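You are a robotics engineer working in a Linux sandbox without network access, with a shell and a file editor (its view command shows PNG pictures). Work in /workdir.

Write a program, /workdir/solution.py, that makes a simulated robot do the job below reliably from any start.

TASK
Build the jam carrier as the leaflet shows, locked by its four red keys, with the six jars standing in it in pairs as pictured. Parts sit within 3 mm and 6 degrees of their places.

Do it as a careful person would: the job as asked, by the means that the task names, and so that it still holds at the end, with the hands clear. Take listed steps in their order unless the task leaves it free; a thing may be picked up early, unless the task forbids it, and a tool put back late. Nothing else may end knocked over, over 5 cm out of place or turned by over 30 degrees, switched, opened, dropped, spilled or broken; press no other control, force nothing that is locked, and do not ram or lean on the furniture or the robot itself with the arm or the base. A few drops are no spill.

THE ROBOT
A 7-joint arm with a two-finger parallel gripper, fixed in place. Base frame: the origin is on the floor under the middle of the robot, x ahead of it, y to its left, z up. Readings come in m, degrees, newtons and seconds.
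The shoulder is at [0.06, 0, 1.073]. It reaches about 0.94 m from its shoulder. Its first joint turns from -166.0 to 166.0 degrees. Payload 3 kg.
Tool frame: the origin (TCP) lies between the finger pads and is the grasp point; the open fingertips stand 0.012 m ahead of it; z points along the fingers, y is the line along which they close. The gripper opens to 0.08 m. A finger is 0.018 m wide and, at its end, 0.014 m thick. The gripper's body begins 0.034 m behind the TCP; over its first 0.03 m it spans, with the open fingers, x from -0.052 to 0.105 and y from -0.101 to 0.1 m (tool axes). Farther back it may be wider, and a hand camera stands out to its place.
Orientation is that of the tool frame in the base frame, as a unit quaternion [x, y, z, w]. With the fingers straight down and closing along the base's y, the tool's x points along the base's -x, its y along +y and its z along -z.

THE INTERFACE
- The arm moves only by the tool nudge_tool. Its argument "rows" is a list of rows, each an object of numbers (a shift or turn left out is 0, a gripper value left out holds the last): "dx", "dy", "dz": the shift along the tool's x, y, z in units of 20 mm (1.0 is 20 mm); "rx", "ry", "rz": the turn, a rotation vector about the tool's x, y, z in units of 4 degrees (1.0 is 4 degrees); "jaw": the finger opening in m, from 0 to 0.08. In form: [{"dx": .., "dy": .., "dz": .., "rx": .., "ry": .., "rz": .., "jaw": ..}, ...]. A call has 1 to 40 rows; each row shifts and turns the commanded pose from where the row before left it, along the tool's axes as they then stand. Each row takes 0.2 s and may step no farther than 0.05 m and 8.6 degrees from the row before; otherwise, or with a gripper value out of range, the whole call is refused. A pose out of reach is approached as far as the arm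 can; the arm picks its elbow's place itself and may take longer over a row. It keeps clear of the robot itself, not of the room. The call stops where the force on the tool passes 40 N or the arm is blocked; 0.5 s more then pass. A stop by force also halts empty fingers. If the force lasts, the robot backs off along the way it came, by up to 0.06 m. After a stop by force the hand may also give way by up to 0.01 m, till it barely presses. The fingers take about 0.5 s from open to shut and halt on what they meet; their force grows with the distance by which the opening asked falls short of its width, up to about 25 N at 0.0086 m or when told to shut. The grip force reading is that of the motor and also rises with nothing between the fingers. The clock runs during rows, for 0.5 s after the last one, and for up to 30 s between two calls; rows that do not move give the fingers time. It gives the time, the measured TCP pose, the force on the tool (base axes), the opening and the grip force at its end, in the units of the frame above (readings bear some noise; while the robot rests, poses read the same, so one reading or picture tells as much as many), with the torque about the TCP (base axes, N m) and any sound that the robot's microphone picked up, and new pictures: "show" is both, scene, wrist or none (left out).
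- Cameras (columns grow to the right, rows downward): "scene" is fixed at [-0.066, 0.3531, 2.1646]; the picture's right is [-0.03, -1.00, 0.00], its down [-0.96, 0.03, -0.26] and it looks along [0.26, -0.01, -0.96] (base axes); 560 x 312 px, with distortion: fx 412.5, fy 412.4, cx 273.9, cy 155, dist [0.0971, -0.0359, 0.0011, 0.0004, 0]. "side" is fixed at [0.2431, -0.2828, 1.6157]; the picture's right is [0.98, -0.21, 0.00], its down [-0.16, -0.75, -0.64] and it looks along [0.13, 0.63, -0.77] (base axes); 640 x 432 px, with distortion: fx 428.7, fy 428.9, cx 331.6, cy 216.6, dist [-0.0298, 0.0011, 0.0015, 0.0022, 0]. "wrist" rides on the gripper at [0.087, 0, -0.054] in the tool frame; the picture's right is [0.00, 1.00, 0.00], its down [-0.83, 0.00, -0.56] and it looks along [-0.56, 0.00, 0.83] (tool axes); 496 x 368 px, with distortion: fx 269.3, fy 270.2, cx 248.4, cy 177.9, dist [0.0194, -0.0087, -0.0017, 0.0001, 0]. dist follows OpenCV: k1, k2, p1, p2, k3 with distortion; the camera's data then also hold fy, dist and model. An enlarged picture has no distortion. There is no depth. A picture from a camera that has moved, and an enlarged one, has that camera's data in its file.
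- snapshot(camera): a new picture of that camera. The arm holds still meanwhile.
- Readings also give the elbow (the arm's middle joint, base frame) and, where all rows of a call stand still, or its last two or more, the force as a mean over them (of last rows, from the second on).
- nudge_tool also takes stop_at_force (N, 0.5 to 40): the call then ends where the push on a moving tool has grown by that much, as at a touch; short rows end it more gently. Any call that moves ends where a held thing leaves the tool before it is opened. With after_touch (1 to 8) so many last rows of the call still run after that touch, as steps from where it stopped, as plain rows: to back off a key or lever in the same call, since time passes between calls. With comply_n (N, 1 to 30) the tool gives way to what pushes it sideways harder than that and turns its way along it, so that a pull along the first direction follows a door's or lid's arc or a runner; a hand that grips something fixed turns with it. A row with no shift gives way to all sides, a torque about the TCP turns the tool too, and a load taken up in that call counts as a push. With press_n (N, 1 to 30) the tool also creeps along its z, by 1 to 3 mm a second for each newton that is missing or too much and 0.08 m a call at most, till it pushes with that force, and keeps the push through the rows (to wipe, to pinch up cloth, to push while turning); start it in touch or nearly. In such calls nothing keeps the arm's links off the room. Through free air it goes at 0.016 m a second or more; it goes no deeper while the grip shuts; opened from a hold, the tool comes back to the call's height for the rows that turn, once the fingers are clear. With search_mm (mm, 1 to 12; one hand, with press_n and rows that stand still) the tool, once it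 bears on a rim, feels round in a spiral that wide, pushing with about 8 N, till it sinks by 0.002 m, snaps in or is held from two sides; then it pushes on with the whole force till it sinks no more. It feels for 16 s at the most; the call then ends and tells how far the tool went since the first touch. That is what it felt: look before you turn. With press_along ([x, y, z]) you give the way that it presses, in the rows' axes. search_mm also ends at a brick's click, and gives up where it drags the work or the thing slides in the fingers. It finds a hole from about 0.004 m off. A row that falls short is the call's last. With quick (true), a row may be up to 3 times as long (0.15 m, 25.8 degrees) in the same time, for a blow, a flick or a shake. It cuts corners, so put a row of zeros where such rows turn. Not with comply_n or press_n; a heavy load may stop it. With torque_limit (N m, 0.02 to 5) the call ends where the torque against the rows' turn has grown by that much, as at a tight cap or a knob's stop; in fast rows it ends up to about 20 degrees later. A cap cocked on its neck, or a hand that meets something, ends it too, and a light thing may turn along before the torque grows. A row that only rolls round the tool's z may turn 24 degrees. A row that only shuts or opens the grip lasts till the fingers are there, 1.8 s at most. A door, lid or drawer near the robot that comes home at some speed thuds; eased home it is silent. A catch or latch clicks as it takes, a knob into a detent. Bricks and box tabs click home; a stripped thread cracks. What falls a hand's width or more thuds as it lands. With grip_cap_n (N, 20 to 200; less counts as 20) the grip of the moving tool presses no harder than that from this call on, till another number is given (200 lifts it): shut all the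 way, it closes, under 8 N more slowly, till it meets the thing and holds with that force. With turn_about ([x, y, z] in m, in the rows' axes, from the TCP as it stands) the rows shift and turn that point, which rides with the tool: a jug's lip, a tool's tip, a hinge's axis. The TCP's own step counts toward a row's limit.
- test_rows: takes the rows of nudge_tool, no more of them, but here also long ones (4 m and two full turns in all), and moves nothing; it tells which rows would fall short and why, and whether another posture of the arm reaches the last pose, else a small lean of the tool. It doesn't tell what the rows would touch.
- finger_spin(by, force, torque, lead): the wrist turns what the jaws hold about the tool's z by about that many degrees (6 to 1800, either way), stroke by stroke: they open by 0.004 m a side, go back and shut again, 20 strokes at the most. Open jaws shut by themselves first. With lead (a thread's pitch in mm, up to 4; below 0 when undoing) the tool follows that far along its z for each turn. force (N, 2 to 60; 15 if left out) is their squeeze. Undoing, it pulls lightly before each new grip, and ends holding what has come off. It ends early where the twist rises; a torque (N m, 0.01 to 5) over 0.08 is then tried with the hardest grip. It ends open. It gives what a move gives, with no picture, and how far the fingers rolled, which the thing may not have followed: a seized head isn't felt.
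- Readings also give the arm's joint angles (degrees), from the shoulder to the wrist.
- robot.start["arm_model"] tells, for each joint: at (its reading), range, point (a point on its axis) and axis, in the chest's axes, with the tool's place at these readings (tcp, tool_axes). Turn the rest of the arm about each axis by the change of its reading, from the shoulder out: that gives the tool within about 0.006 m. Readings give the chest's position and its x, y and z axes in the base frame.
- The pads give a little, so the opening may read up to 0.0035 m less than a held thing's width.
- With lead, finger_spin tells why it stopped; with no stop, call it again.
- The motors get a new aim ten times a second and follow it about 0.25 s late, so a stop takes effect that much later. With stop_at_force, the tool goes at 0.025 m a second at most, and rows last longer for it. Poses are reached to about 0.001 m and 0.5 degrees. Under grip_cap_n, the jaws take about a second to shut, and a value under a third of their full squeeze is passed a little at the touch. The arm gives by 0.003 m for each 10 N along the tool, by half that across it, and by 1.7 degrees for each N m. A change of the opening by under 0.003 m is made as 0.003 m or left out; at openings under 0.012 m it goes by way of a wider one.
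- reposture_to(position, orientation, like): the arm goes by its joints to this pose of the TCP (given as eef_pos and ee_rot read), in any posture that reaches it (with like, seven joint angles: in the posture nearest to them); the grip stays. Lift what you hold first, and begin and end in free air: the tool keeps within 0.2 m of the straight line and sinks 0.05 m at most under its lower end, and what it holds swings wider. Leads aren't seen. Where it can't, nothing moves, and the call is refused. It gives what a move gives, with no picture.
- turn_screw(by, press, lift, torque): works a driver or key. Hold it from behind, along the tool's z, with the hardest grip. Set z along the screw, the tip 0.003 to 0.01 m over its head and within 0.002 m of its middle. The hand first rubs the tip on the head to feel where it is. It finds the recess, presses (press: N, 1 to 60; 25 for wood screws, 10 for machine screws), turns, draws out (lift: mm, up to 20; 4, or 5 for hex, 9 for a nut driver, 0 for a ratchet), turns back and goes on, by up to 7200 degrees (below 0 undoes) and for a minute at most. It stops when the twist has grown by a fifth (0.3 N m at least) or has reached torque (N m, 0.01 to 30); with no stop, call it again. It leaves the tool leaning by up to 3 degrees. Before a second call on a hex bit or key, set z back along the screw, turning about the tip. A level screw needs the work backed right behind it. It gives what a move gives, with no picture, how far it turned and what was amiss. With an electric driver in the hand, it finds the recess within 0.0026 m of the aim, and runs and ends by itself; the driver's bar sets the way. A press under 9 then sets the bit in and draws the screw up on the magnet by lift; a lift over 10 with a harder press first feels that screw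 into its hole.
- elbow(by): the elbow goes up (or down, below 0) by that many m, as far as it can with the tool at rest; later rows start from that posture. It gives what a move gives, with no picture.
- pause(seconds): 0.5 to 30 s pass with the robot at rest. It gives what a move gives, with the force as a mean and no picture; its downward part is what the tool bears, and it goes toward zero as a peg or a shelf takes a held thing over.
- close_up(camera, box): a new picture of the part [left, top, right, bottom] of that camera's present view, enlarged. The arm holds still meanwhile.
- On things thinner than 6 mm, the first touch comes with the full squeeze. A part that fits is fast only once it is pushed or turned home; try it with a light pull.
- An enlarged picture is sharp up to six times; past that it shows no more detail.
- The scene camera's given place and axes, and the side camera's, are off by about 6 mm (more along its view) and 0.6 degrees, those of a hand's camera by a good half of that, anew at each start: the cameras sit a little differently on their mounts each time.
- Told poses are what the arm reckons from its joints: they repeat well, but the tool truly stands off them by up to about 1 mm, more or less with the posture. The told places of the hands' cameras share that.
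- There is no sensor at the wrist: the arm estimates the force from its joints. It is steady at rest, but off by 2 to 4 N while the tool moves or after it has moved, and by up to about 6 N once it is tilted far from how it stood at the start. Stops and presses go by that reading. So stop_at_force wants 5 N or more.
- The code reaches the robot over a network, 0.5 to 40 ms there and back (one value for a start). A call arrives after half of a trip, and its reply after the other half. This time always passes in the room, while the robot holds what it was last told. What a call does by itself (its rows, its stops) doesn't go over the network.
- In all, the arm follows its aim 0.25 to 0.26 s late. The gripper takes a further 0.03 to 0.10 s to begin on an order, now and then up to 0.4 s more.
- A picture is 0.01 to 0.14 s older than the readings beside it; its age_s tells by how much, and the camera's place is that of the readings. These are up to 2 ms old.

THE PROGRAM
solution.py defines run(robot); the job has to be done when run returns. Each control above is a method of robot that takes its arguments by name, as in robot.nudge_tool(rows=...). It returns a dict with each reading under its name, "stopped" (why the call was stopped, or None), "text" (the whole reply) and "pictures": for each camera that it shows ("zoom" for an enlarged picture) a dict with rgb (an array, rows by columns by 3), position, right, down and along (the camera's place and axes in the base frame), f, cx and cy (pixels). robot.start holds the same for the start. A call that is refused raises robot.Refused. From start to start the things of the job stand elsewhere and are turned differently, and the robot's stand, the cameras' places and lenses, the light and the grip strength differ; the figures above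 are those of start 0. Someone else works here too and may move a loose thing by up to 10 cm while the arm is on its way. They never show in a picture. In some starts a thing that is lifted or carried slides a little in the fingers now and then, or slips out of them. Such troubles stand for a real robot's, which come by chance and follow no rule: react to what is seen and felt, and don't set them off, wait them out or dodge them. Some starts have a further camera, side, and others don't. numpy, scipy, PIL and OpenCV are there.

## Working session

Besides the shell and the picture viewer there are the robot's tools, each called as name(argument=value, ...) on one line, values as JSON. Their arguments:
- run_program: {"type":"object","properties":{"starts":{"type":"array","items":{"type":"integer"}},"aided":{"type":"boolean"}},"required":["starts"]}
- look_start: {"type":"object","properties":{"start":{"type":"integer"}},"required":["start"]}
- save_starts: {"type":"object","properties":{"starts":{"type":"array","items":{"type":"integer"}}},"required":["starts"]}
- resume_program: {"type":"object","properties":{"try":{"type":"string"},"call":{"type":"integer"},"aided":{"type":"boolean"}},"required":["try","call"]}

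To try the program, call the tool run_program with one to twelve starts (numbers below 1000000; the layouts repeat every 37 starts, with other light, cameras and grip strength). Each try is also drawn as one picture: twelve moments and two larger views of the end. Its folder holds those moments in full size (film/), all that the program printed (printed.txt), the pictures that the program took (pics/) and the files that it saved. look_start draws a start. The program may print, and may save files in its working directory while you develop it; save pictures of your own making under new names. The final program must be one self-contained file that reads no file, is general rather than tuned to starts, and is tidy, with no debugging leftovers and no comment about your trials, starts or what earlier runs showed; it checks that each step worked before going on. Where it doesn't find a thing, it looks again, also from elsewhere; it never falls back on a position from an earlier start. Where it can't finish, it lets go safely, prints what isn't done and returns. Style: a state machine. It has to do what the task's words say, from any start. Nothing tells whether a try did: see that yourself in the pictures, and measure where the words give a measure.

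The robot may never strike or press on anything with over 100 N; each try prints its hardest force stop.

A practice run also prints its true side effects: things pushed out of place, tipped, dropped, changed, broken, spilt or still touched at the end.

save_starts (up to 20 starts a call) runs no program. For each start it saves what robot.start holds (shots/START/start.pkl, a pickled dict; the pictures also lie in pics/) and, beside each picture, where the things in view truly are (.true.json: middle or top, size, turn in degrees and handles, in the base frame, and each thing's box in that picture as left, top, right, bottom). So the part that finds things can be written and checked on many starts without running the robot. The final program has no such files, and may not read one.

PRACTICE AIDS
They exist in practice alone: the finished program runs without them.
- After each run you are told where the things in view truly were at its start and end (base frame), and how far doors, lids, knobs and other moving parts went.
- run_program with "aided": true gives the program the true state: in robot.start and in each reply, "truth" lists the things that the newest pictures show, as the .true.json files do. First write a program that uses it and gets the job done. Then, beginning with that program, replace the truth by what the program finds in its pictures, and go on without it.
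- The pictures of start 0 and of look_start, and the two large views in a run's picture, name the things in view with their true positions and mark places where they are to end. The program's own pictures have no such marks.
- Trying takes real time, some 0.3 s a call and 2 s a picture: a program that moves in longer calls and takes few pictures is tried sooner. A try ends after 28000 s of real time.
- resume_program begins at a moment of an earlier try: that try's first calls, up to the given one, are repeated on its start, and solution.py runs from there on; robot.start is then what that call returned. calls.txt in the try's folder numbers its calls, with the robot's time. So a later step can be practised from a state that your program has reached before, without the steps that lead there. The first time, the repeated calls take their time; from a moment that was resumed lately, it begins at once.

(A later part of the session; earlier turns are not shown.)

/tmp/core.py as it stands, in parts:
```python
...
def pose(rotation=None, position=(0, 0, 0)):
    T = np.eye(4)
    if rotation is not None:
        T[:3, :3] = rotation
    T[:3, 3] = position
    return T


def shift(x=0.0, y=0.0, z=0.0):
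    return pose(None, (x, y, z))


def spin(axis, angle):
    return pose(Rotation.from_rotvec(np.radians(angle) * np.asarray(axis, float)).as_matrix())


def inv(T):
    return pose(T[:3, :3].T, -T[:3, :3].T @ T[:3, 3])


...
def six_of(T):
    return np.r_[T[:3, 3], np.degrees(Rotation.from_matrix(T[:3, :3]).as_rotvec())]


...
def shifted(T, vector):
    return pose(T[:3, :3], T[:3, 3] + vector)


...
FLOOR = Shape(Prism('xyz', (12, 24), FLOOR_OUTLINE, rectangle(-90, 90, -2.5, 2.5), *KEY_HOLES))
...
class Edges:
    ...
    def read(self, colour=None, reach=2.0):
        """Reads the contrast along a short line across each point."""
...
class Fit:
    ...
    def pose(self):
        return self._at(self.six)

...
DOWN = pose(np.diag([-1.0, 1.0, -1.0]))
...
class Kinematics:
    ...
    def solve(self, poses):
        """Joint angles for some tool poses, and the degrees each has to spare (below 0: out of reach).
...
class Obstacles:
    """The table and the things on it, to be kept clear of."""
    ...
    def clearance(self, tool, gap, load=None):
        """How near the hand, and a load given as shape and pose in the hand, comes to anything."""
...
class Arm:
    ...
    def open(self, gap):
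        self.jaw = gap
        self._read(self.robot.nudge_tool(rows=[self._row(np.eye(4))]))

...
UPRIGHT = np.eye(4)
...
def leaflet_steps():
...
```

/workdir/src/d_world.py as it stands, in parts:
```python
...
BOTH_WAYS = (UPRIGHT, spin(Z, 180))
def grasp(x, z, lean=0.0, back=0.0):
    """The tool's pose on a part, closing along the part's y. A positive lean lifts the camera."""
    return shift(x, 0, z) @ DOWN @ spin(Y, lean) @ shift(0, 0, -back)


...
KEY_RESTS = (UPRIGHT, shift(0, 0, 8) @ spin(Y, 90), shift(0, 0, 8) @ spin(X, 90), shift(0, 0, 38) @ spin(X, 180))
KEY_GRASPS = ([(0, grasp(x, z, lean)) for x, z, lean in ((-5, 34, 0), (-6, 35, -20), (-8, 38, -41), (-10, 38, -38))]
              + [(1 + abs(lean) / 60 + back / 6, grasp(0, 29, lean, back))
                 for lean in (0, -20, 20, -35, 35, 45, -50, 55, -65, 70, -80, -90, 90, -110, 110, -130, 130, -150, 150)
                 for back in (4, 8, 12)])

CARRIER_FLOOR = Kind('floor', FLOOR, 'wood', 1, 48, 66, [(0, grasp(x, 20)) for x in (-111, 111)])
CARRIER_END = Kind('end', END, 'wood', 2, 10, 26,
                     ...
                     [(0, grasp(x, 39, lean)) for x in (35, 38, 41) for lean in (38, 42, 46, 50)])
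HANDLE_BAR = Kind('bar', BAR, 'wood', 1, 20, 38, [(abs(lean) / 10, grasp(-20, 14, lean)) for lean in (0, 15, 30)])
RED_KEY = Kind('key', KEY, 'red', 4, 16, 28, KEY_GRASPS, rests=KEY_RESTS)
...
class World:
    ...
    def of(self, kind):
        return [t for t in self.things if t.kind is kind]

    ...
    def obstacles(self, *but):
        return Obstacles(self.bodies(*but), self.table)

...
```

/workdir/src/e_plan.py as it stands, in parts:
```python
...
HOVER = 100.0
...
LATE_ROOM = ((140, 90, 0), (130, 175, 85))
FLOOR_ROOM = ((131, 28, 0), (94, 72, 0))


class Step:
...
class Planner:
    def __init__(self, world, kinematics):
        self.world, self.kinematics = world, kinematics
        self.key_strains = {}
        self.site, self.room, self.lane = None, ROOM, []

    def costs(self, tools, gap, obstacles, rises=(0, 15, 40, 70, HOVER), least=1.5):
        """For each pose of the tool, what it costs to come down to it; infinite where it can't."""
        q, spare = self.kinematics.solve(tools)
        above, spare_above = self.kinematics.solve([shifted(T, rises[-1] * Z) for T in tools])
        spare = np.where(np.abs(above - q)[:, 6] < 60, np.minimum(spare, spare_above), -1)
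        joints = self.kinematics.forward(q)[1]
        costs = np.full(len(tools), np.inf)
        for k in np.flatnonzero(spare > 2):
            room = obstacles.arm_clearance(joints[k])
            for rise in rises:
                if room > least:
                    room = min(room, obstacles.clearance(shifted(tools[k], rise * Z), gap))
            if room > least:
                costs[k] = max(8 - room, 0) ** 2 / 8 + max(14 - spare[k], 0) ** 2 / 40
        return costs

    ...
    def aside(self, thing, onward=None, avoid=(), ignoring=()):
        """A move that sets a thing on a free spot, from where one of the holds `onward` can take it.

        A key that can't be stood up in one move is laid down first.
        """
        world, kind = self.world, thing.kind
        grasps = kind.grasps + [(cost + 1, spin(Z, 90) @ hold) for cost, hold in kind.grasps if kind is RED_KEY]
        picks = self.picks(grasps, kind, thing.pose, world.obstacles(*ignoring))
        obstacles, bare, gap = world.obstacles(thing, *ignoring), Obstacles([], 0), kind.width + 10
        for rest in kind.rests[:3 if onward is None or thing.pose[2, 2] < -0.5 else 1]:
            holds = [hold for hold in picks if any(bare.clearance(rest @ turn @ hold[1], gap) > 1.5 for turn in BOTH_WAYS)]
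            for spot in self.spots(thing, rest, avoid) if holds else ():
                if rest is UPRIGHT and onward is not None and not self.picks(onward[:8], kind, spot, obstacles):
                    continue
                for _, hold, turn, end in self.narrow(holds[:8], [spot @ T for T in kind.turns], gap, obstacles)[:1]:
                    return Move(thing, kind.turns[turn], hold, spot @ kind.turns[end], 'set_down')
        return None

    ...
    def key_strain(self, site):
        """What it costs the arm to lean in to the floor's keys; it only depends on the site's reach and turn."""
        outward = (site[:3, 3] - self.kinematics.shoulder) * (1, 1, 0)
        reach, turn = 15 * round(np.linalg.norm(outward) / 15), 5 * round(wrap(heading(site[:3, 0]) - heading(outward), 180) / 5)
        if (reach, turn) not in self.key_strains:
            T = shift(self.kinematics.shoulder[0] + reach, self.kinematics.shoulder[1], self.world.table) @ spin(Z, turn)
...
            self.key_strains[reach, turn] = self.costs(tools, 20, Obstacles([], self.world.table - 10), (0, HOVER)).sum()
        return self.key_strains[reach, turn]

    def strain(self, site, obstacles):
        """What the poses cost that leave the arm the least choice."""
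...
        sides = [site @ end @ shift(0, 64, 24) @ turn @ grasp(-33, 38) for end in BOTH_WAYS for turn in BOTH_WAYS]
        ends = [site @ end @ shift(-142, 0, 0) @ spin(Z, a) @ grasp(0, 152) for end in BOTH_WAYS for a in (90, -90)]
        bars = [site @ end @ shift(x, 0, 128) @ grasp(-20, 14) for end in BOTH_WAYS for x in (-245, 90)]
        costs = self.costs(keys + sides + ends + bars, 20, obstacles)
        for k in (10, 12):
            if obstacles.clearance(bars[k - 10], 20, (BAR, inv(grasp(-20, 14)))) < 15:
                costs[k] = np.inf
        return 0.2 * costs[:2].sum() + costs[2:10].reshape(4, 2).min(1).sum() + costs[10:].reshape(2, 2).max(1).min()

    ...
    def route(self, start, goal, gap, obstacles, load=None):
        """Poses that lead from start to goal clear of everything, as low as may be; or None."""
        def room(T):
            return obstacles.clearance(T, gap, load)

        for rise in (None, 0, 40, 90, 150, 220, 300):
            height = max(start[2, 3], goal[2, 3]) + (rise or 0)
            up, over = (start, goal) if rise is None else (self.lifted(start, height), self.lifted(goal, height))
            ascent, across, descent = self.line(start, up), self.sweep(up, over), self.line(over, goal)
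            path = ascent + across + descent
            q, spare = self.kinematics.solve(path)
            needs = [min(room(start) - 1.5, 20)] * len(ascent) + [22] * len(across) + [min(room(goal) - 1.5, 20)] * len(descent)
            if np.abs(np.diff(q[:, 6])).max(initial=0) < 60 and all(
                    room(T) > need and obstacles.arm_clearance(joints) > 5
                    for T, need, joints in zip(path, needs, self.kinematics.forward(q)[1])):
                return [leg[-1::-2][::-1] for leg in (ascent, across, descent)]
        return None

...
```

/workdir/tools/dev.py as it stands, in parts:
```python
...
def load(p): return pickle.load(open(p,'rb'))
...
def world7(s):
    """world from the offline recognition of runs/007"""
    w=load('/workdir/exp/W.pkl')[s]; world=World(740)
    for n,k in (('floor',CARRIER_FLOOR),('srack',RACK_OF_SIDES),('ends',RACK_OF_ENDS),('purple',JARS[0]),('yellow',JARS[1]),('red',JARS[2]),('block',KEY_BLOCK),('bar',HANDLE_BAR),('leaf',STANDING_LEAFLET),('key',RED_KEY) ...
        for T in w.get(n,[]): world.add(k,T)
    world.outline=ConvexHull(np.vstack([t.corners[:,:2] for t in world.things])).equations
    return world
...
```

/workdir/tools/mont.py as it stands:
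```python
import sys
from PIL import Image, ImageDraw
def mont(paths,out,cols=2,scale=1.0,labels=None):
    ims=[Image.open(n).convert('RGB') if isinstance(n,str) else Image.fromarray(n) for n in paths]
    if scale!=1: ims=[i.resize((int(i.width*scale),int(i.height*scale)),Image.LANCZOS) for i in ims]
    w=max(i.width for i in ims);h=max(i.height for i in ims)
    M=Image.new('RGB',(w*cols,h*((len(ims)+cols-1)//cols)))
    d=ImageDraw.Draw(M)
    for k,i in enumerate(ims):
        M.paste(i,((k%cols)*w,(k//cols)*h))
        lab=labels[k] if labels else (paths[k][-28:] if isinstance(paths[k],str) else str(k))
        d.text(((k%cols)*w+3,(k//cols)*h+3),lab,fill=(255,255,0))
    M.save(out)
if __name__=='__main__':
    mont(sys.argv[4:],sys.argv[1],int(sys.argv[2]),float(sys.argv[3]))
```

View /workdir/pics/m.png

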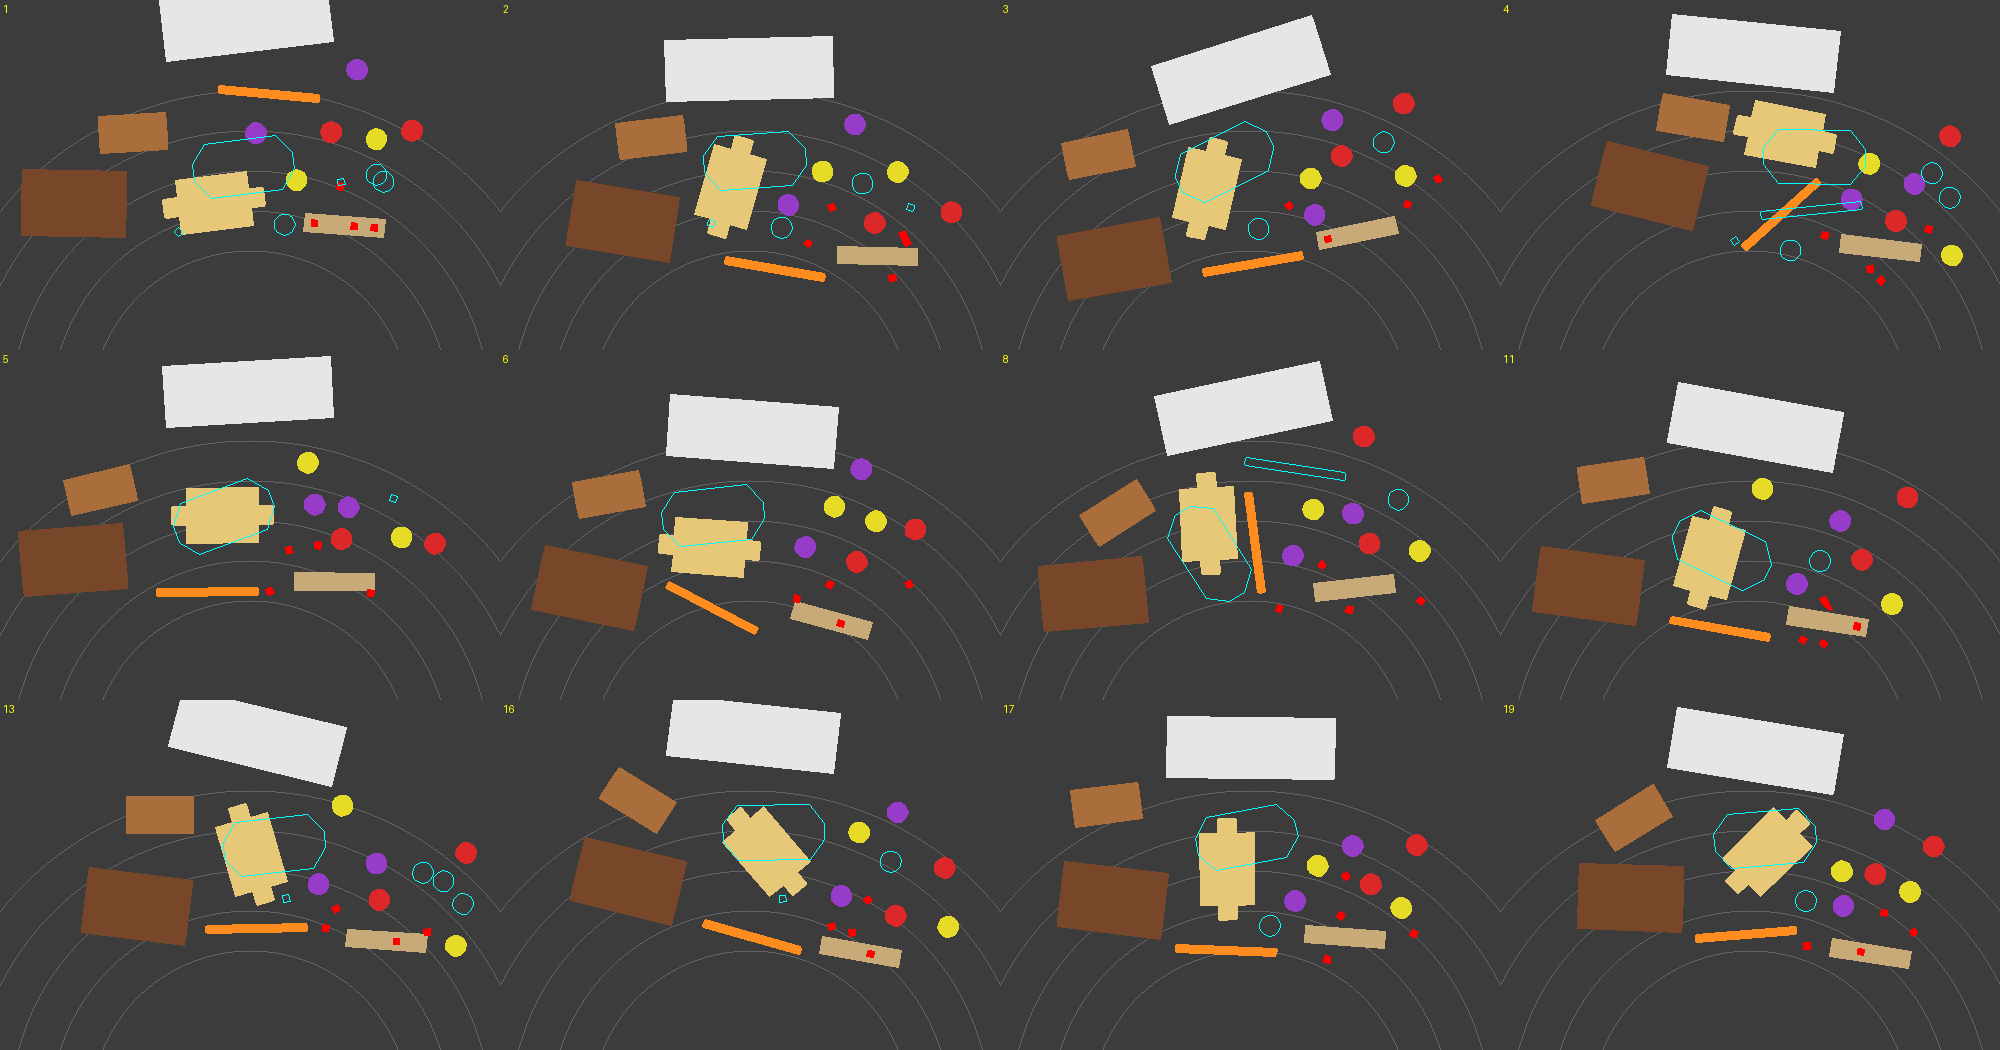

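```bash
cd /workdir && sed -i 's/grasp(-20, 14, lean)) for lean in (0, 15, 30)/grasp(-20, 15, lean, lean \/ 10)) for lean in (0, 15, 30)/' src/d_world.py && sed -i 's/grasp(-20, 14)/grasp(-20, 15)/g' src/e_plan.py && cat > /tmp/p6.py <<'E'
import sys; sys.path.insert(0,'/workdir/tools')
from dev import *
K=Kinematics(load('/workdir/shots/1/start.pkl'))
np.set_printoptions(precision=0)
for r,a in ((620,90),(660,90),(700,90),(660,75),(660,105),(540,35)):
    site=shift(60+r,0,740)@spin(Z,a)
    for tn in BOTH_WAYS:
      for h in (0,100):
        q,sp=K.solve([site@shift(30.4,0,32+h)@spin(Z,90)@tn@grasp(35,39,48)]); print(r,a,h,q[0],sp,end=' | ')
      print()
world=world7(4); P=Planner(world,Kinematics(load('/workdir/shots/4/start.pkl'))); P.site=world.floor.pose
th=[t for t in world.of(RED_KEY) if t.pose[2,2]<0][0]; world.things=[t for t in world.things if t is th or t.kind is not RED_KEY]
grasps = RED_KEY.grasps + [(cost + 1, spin(Z, 90) @ hold) for cost, hold in RED_KEY.grasps]
picks=P.picks(grasps,RED_KEY,th.pose,world.obstacles()); print(len(picks)); bare=Obstacles([],0)
for p in picks[:30]: print(round(p[0],1),np.round(six_of(inv(DOWN)@pose(p[1][:3,:3]))[3:]),p[1][:3,3],[[round(bare.clearance(rest@t@p[1],26)) for t in BOTH_WAYS] for rest in KEY_RESTS[:3]])
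E
python /tmp/p6.py
```

```text
620 90 0 [ -58.   51.   55.  126. -150.   32.  -65.] [11.] | 620 90 100 [   5.   22.   -0.  143.    7.  -33. -182.] [-0.] | 
620 90 0 [  2.  96.   0.  28.   2. 140.   3.] [-99.] | 620 90 100 [  2.  93.   0.  28.   3. 154.   4.] [-99.] | 
660 90 0 [ -56.   56.   55.  119. -146.   31.  -73.] [15.] | 660 90 100 [ -31.   26.   30.  117. -143.   10.  -49.] [20.] | 
660 90 0 [   5.  134.    0.   28. -168.  189. -174.] [-99.] | 660 90 100 [   4.  132.    0.   28. -165.  182. -169.] [-99.] | 
700 90 0 [ -29.   45.   30.  106. -149.   17.  -50.] [14.] | 700 90 100 [ -31.   32.   30.  110. -133.    9.  -62.] [30.] | 
700 90 0 [  -1.  135.   -1.   28.  168.  182. -191.] [-99.] | 700 90 100 [   1.  164.   -0.   28.  177.  159. -184.] [-99.] | 
660 75 0 [   2.   35.    0.  113. -137.   19.  -30.] [27.] | 660 75 100 [   1.   22.   -0.  118. -121.   13.  -48.] [43.] | 
660 75 0 [  63.  174.   -0.   28. -121.  164. -187.] [-99.] | 660 75 100 [  44.  144.   -2.   50. -107.  183. -156.] [-99.] | 
660 105 0 [  3.  33.  -0. 115. 149.  18.  21.] [15.] | 660 105 100 [  5.  21.   0. 119. 134.  10.  39.] [30.] | 
660 105 0 [  12.  147.    1.   29. -159.  183. -162.] [-99.] | 660 105 100 [ -25.  165.    0.   28.  156.  170. -173.] [-99.] | 
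540 35 0 [ 13.  27.   0. 128. -87.  44. -35.] [46.] | 540 35 100 [ 14.  13.  -0. 132. -77.  45. -48.] [42.] | 
540 35 0 [-11.  48.   0.  87.  31.  84.  29.] [51.] | 540 35 100 [-12.  39.  -0.  88.  31.  92.  33.] [58.] | 
3
7.6 [  -0. -150.   -0.] [-6.  0. 19.] [[-212, -212], [-50, -157], [-94, -94]]
7.7 [  0. 150.   0.] [ 6.  0. 19.] [[-212, -212], [-157, -9], [-94, -94]]
8.6 [-110. -110.  -30.] [-0. -6. 19.] [[-212, -212], [-94, -94], [-157, -50]]
```

```bash
cd /workdir && python - <<'E'
s=open('src/d_world.py').read()
a=s.index('KEY_GRASPS = '); b=s.index('CARRIER_FLOOR = ')
s=s[:a]+'''KEY_GRASPS = [(cost, grasp(x, z, lean)) for cost, x, z, lean in (
    (0, -5, 34, 0), (0.3, -6, 35, -20), (0.5, -8, 38, -41), (0.5, -10, 38, -38), (1, -10.5, 38, -42), (1, 0, 41, 0),
    (1, 3, 35, 25), (1.5, 8, 37, 45), (1, -10, 33, -60), (1, -8, 30, -75), (1.5, -7, 30, -90), (2, 10, 33, 60), (2, 7, 30, 90))]
KEY_REGRIPS = [(cost + 1, spin(Z, 90) @ hold) for cost, hold in KEY_GRASPS + [(2, grasp(-9.5, 8, -118))]]

'''+s[b:]
open('src/d_world.py','w').write(s)
s=open('src/e_plan.py').read()
s=s.replace("""        grasps = kind.grasps + [(cost + 1, spin(Z, 90) @ hold) for cost, hold in kind.grasps if kind is RED_KEY]
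        picks = self.picks(grasps, kind,""","""        picks = self.picks(kind.grasps + (KEY_REGRIPS if kind is RED_KEY else []), kind,""")
s=s.replace("np.abs(above - q)[:, 6] < 60,","np.abs(above - q)[:, 4:].max(1) < 50,")
s=s.replace("""            tools = [T @ end @ shift(-108.5, 0, 4) @ grasp(-8, 42, -41) for end in BOTH_WAYS]
            self.key_strains[reach, turn] = self.costs(tools, 20, Obstacles([], self.world.table - 10), (0, HOVER)).sum()
""","""            tools = [T @ end @ tool for tool in (KEY_TOOL, DIVIDER_TOOL) for end in BOTH_WAYS]
            costs = self.costs(tools, 20, Obstacles([], self.world.table - 10), (0, HOVER))
            flips = np.abs(self.kinematics.solve(tools)[0][:, [2, 4]]) @ (0.02, 0.01)
            self.key_strains[reach, turn] = (costs + flips)[:2].sum() + (costs + flips)[2:].min()
""")
s=s.replace('''"""What it costs the arm to lean in to the floor's keys; it only depends on the site's reach and turn."""''','''"""What it costs the arm to lean in to the keys and dividers; it only depends on the site's reach and turn."""''')
s=s.replace("key_strain","lean_strain")
s=s.replace("keys = [site @ end @ shift(-108.5, 0, 4) @ grasp(-8, 42, -41) for end in BOTH_WAYS]","keys = [site @ end @ KEY_TOOL for end in BOTH_WAYS]")
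s=s.replace("FLOOR_ROOM = ((131, 28, 0), (94, 72, 0))\n","FLOOR_ROOM = ((131, 28, 0), (94, 72, 0))\nKEY_TOOL, DIVIDER_TOOL = grasp(-116.5, 46, -41), spin(Z, 90) @ grasp(35, 71, 48)\n")
s=s.replace("""            q, spare = self.kinematics.solve(path)
""","""            q = self.kinematics.solve(path)[0]
            turns = np.abs(np.diff(self.kinematics.solve([start, up, over, goal])[0][:, 6]))
""").replace("if np.abs(np.diff(q[:, 6])).max(initial=0) < 60 and all(","if max(turns[0], turns[2]) < 90 and all(")
open('src/e_plan.py','w').write(s)
E
timeout 550 python /tmp/p4.py STARTS | sed 's/ [a-z]* jar@8/,/g'
```

```text
1:  [set_down damson jar 0] [set_down quince jar 0] [drag floor 0].. [set_down key 25]. [set_down key 0].......,, [set_down damson jar 45],,,... t 39
2:  [set_down damson jar 0] [set_down quince jar 0] [drag floor 0]... [set_down key 0].......,,,,,.. [set_down key 38]. t 42
3:  [set_down quince jar 0] [drag floor 0]..........,,,, [set_down tomato jar 22],... t 28
4:  [set_down damson jar 0] [set_down quince jar 0] [set_down bar 0] [drag floor 0]... [set_down key 0].......,,,, [set_down tomato jar 15], FAIL(bar). FAIL(key) t 47
5:  [drag floor 0]. end@10. [set_down key 0].......,,,,, FAIL(bar).. t 23
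6:  [set_down damson jar 0] [drag floor 0]....!R2......,,,, FAIL(tomato jar) FAIL(bar). [set_down key 0]. t 40
8:  [set_down bar 0] [drag floor 0]..........,,,, [set_down tomato jar 22],... t 34
11:  [set_down damson jar 0] [drag floor 0]. end@10........,,,,, bar@15.. t 38
13:  [set_down damson jar 0] [set_down quince jar 0] [drag floor 0]. end@10 [set_down key 0]. [set_down key 0].......,,,, [set_down tomato jar 15],... t 46
16:  [set_down quince jar 0] [drag floor 0] end@10 end@20. [set_down key 20].......,,,,,... t 37
17:  [set_down quince jar 0] [drag floor 0] end@30 FAIL(end)......!R2.!R1..,,..... t 38
19:  [set_down quince jar 0] [drag floor 0]. end@45........,,,,,... t 31
```

View /workdir/pics/m.png

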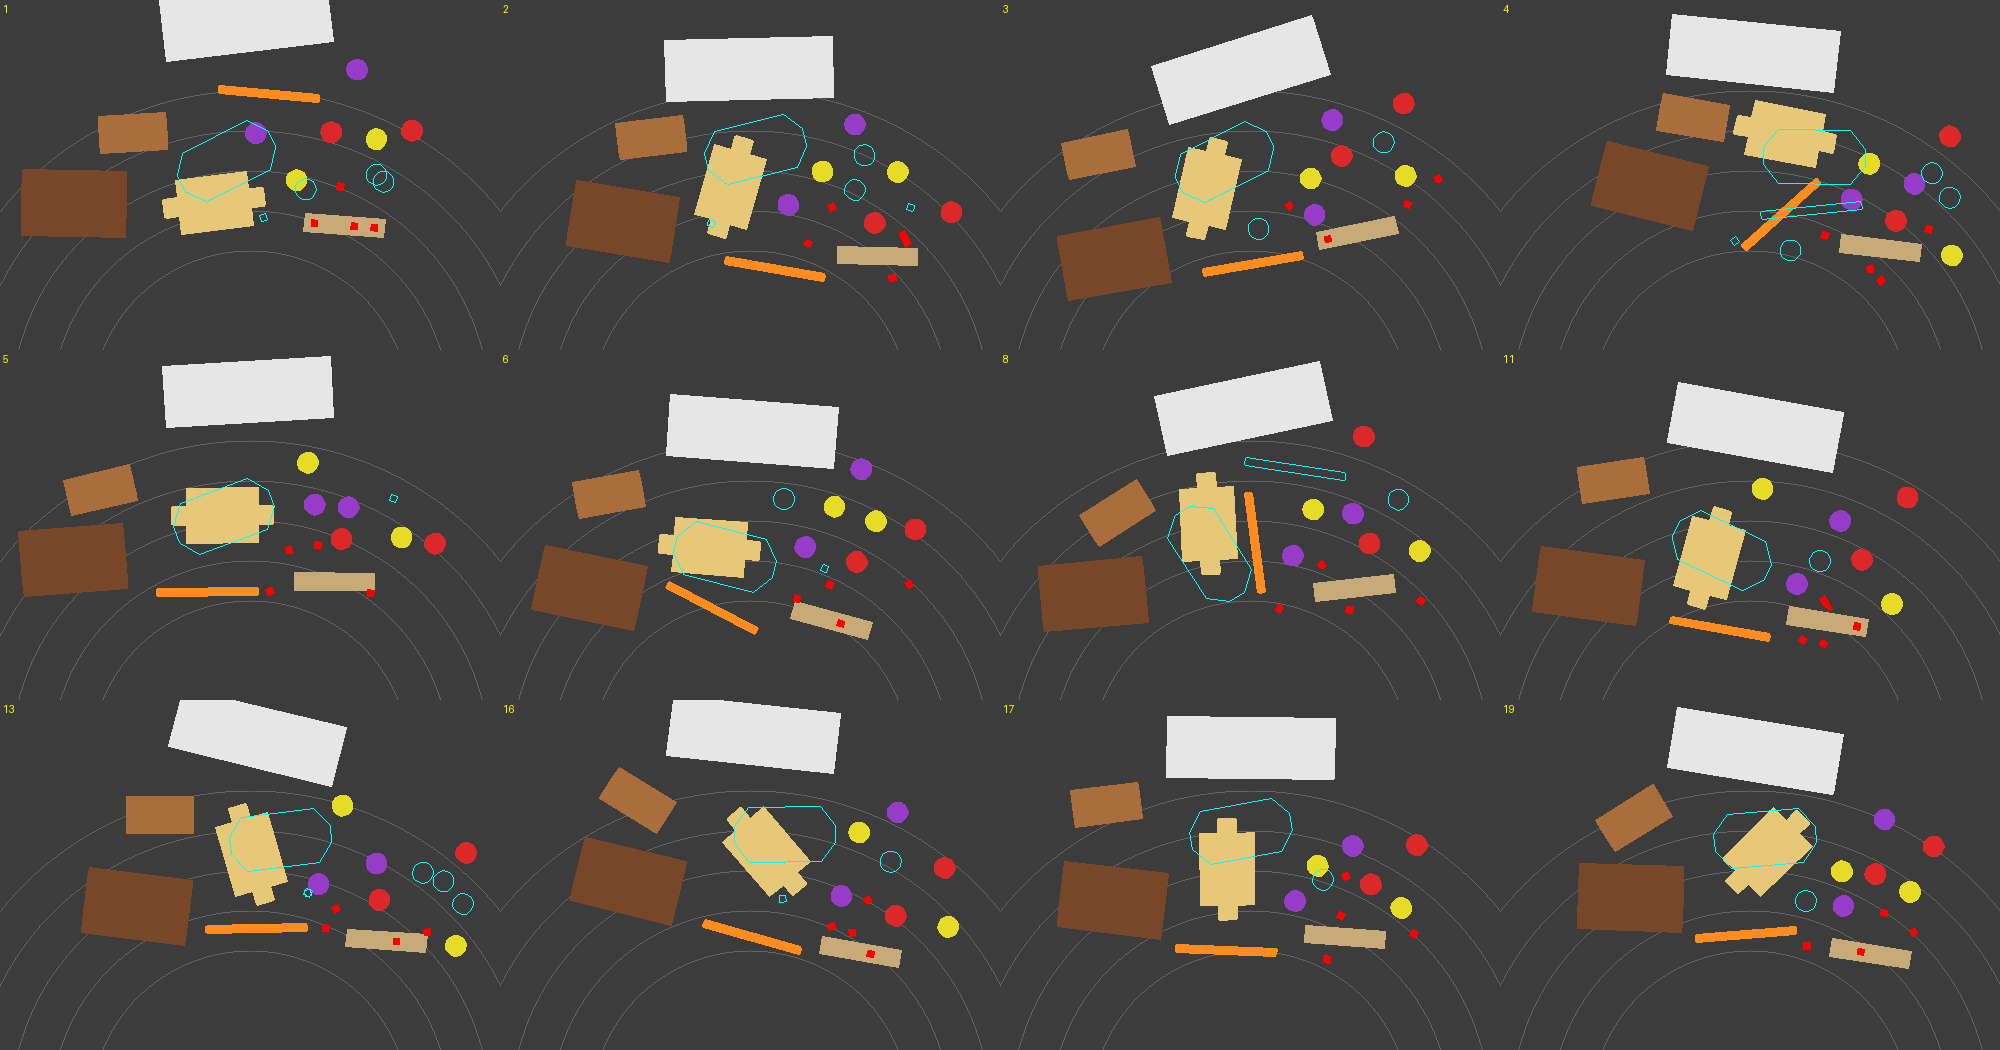

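```bash
cd /workdir && cat > /tmp/p5.py <<'E'
import sys; sys.path.insert(0,'/workdir/tools')
from dev import *
np.set_printoptions(precision=0)
steps=leaflet_steps()
def built(idx): return Obstacles([(FLOOR,UPRIGHT)]+[(steps[i].kind.shape,steps[i].goals[0][0]) for i in idx],0)
def cl(o,T,gap): return min(o.clearance(shifted(T,r*Z),gap) for r in (0,15,40,70,100))
print(steps[12].goals[0][0][:3,3])
A=list(range(-180,180,10)); print('    ',' '.join('%4d'%a for a in A))
for done in (list(range(12)),list(range(9))+[11]):
  o=built(done)
  for z in (71,75):
    for lean in (8,15,25,35,45,-15,-30,-45):
        c=[cl(o,steps[12].goals[0][0]@spin(Z,a)@grasp(0,z,lean,abs(lean)/20),50) for a in A]
        print(z,'%3d'%lean,' '.join('%4.0f'%x if x>-2.5 else '   .' for x in c))
  print()
E
python /tmp/p5.py | sed 's/   \./ ./g; s/   / /g'
```

```text
[-61.  31.  24.]
   -180 -170 -160 -150 -140 -130 -120 -110 -100  -90  -80  -70  -60  -50  -40  -30  -20  -10  0 10 20 30 40 50 60 70 80 90  100  110  120  130  140  150  160  170
71 8  .  .  .  .  .  .  .  .  .  .  .  .  .  .  .  .  .  .  0 -1 -0  3 -1  .  .  .  .  .  .  .  .  .  .  .  .  .
71  15  .  .  .  .  .  .  .  .  .  .  .  .  .  .  .  .  . -1 -0 -1 -0  2 -1  .  .  .  .  .  .  .  .  .  .  .  .  .
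71  25  .  .  .  .  .  .  .  .  .  .  .  .  .  .  .  . -1 -1 -0 -1 -0  2 -1  .  .  .  .  .  .  .  .  .  .  .  .  .
71  35  .  .  .  .  .  .  .  .  .  .  .  .  .  .  . -1 -1 -1 -1 -1 -1  1 -1  .  .  .  .  .  .  .  .  .  .  .  .  .
71  45  .  .  .  .  .  .  .  .  .  .  .  .  .  .  .  .  .  .  .  .  .  . -1  .  .  .  .  .  .  .  .  .  .  .  .  .
71 -15  .  .  .  .  .  .  .  .  .  .  .  .  .  .  .  .  .  .  .  .  .  .  .  .  .  .  .  .  .  .  .  .  .  .  .  .
71 -30 -0 -1 -0  1 -2  .  .  .  .  .  .  .  .  .  .  .  .  .  .  .  .  .  .  .  .  .  .  .  .  .  .  .  .  . -1 -1
71 -45 -2  .  . -2 -1  .  .  .  .  .  .  .  .  .  .  .  .  .  .  .  .  .  .  .  .  .  .  .  .  .  .  .  .  .  .  .
75 8  .  .  .  .  .  .  .  .  .  .  .  .  .  .  .  .  .  .  0 -1 -0  3  0  .  .  .  .  .  .  .  .  .  .  .  .  .
75  15  .  .  .  .  .  .  .  .  .  .  .  .  .  .  .  .  . -1  0 -1 -0  2 -1  .  .  .  .  .  .  .  .  .  .  .  .  .
75  25  .  .  .  .  .  .  .  .  .  .  .  .  .  .  .  .  0 -1  0 -1 -0  2 -1  .  .  .  .  .  .  .  .  .  .  .  .  .
75  35  .  .  .  .  .  .  .  .  .  .  .  .  .  .  . -1 -0 -1  0 -1 -1  1 -1  .  .  .  .  .  .  .  .  .  .  .  .  .
75  45  .  .  .  .  .  .  .  .  .  .  .  .  .  .  . -2 -2 -2 -1 -2 -2 -1  0  .  .  .  .  .  .  .  .  .  .  .  .  .
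75 -15  .  .  .  .  .  .  .  .  .  .  .  .  .  .  .  .  .  .  .  .  .  .  .  .  .  .  .  .  .  .  .  .  .  .  . -2
75 -30  0 -1 -0  1 -0  .  .  .  .  .  .  .  .  .  .  .  .  .  .  .  .  .  .  .  .  .  .  .  .  .  .  .  .  .  0 -1
75 -45  0  .  . -2  0  .  .  .  .  .  .  .  .  .  .  .  .  .  .  .  .  .  .  .  .  .  .  .  .  .  .  .  .  . -1 -1

71 8  .  .  .  .  .  .  .  .  .  .  .  .  .  .  .  .  .  .  0 -1 -0  3 -1  .  .  .  .  .  .  .  .  .  .  .  .  .
71  15  .  .  .  .  .  .  .  .  .  .  .  .  .  .  .  .  . -1 -0 -1 -0  2 -1  .  .  .  .  .  .  .  .  .  .  .  .  .
71  25  .  .  .  .  .  .  .  .  .  .  .  .  .  .  .  . -1 -1 -0 -1 -0  2 -1  .  .  .  .  .  .  .  .  .  .  .  .  .
71  35  .  .  .  .  .  .  .  .  .  .  .  .  .  .  . -1 -1 -1 -1 -1 -1  1 -1  .  .  .  .  .  .  .  .  .  .  .  .  .
71  45  .  .  .  .  .  .  .  .  .  .  .  .  .  .  .  .  .  . -2 -1 -0  1 -1  .  .  .  .  .  .  .  .  .  .  .  .  .
71 -15  .  .  .  .  .  .  .  .  .  .  .  .  .  .  .  .  .  .  .  .  .  .  .  .  .  .  .  .  .  .  .  .  .  .  .  .
71 -30 -0 -1 -0  1 -2  .  .  .  .  .  .  .  .  .  .  .  .  .  .  .  .  .  .  .  .  .  .  .  .  .  .  .  .  . -1 -1
71 -45 -2  .  . -2 -1  .  .  .  .  .  .  .  .  .  .  .  .  .  .  .  .  .  .  .  .  .  .  .  .  .  .  .  .  .  .  .
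75 8  .  .  .  .  .  .  .  .  .  .  .  .  .  .  .  .  .  .  0 -1 -0  3  0  .  .  .  .  .  .  .  .  .  .  .  .  .
75  15  .  .  .  .  .  .  .  .  .  .  .  .  .  .  .  .  . -1  0 -1 -0  2 -1  .  .  .  .  .  .  .  .  .  .  .  .  .
75  25  .  .  .  .  .  .  .  .  .  .  .  .  .  .  .  .  0 -1  0 -1 -0  2 -1  .  .  .  .  .  .  .  .  .  .  .  .  .
75  35  .  .  .  .  .  .  .  .  .  .  .  .  .  .  . -1 -0 -1  0 -1 -1  1 -1  .  .  .  .  .  .  .  .  .  .  .  .  .
75  45  .  .  .  .  .  .  .  .  .  .  .  .  .  .  . -1 -1 -1  0 -1 -1  1  0  .  .  .  .  .  .  .  .  .  .  .  .  .
75 -15  .  .  .  .  .  .  .  .  .  .  .  .  .  .  .  .  .  .  .  .  .  .  .  .  .  .  .  .  .  .  .  .  .  .  . -2
75 -30  0 -1 -0  1 -0  .  .  .  .  .  .  .  .  .  .  .  .  .  .  .  .  .  .  .  .  .  .  .  .  .  .  .  .  .  0 -1
75 -45  0  .  . -2  0  .  .  .  .  .  .  .  .  .  .  .  .  .  .  .  .  .  .  .  .  .  .  .  .  .  .  .  . -1 -1 -1
```

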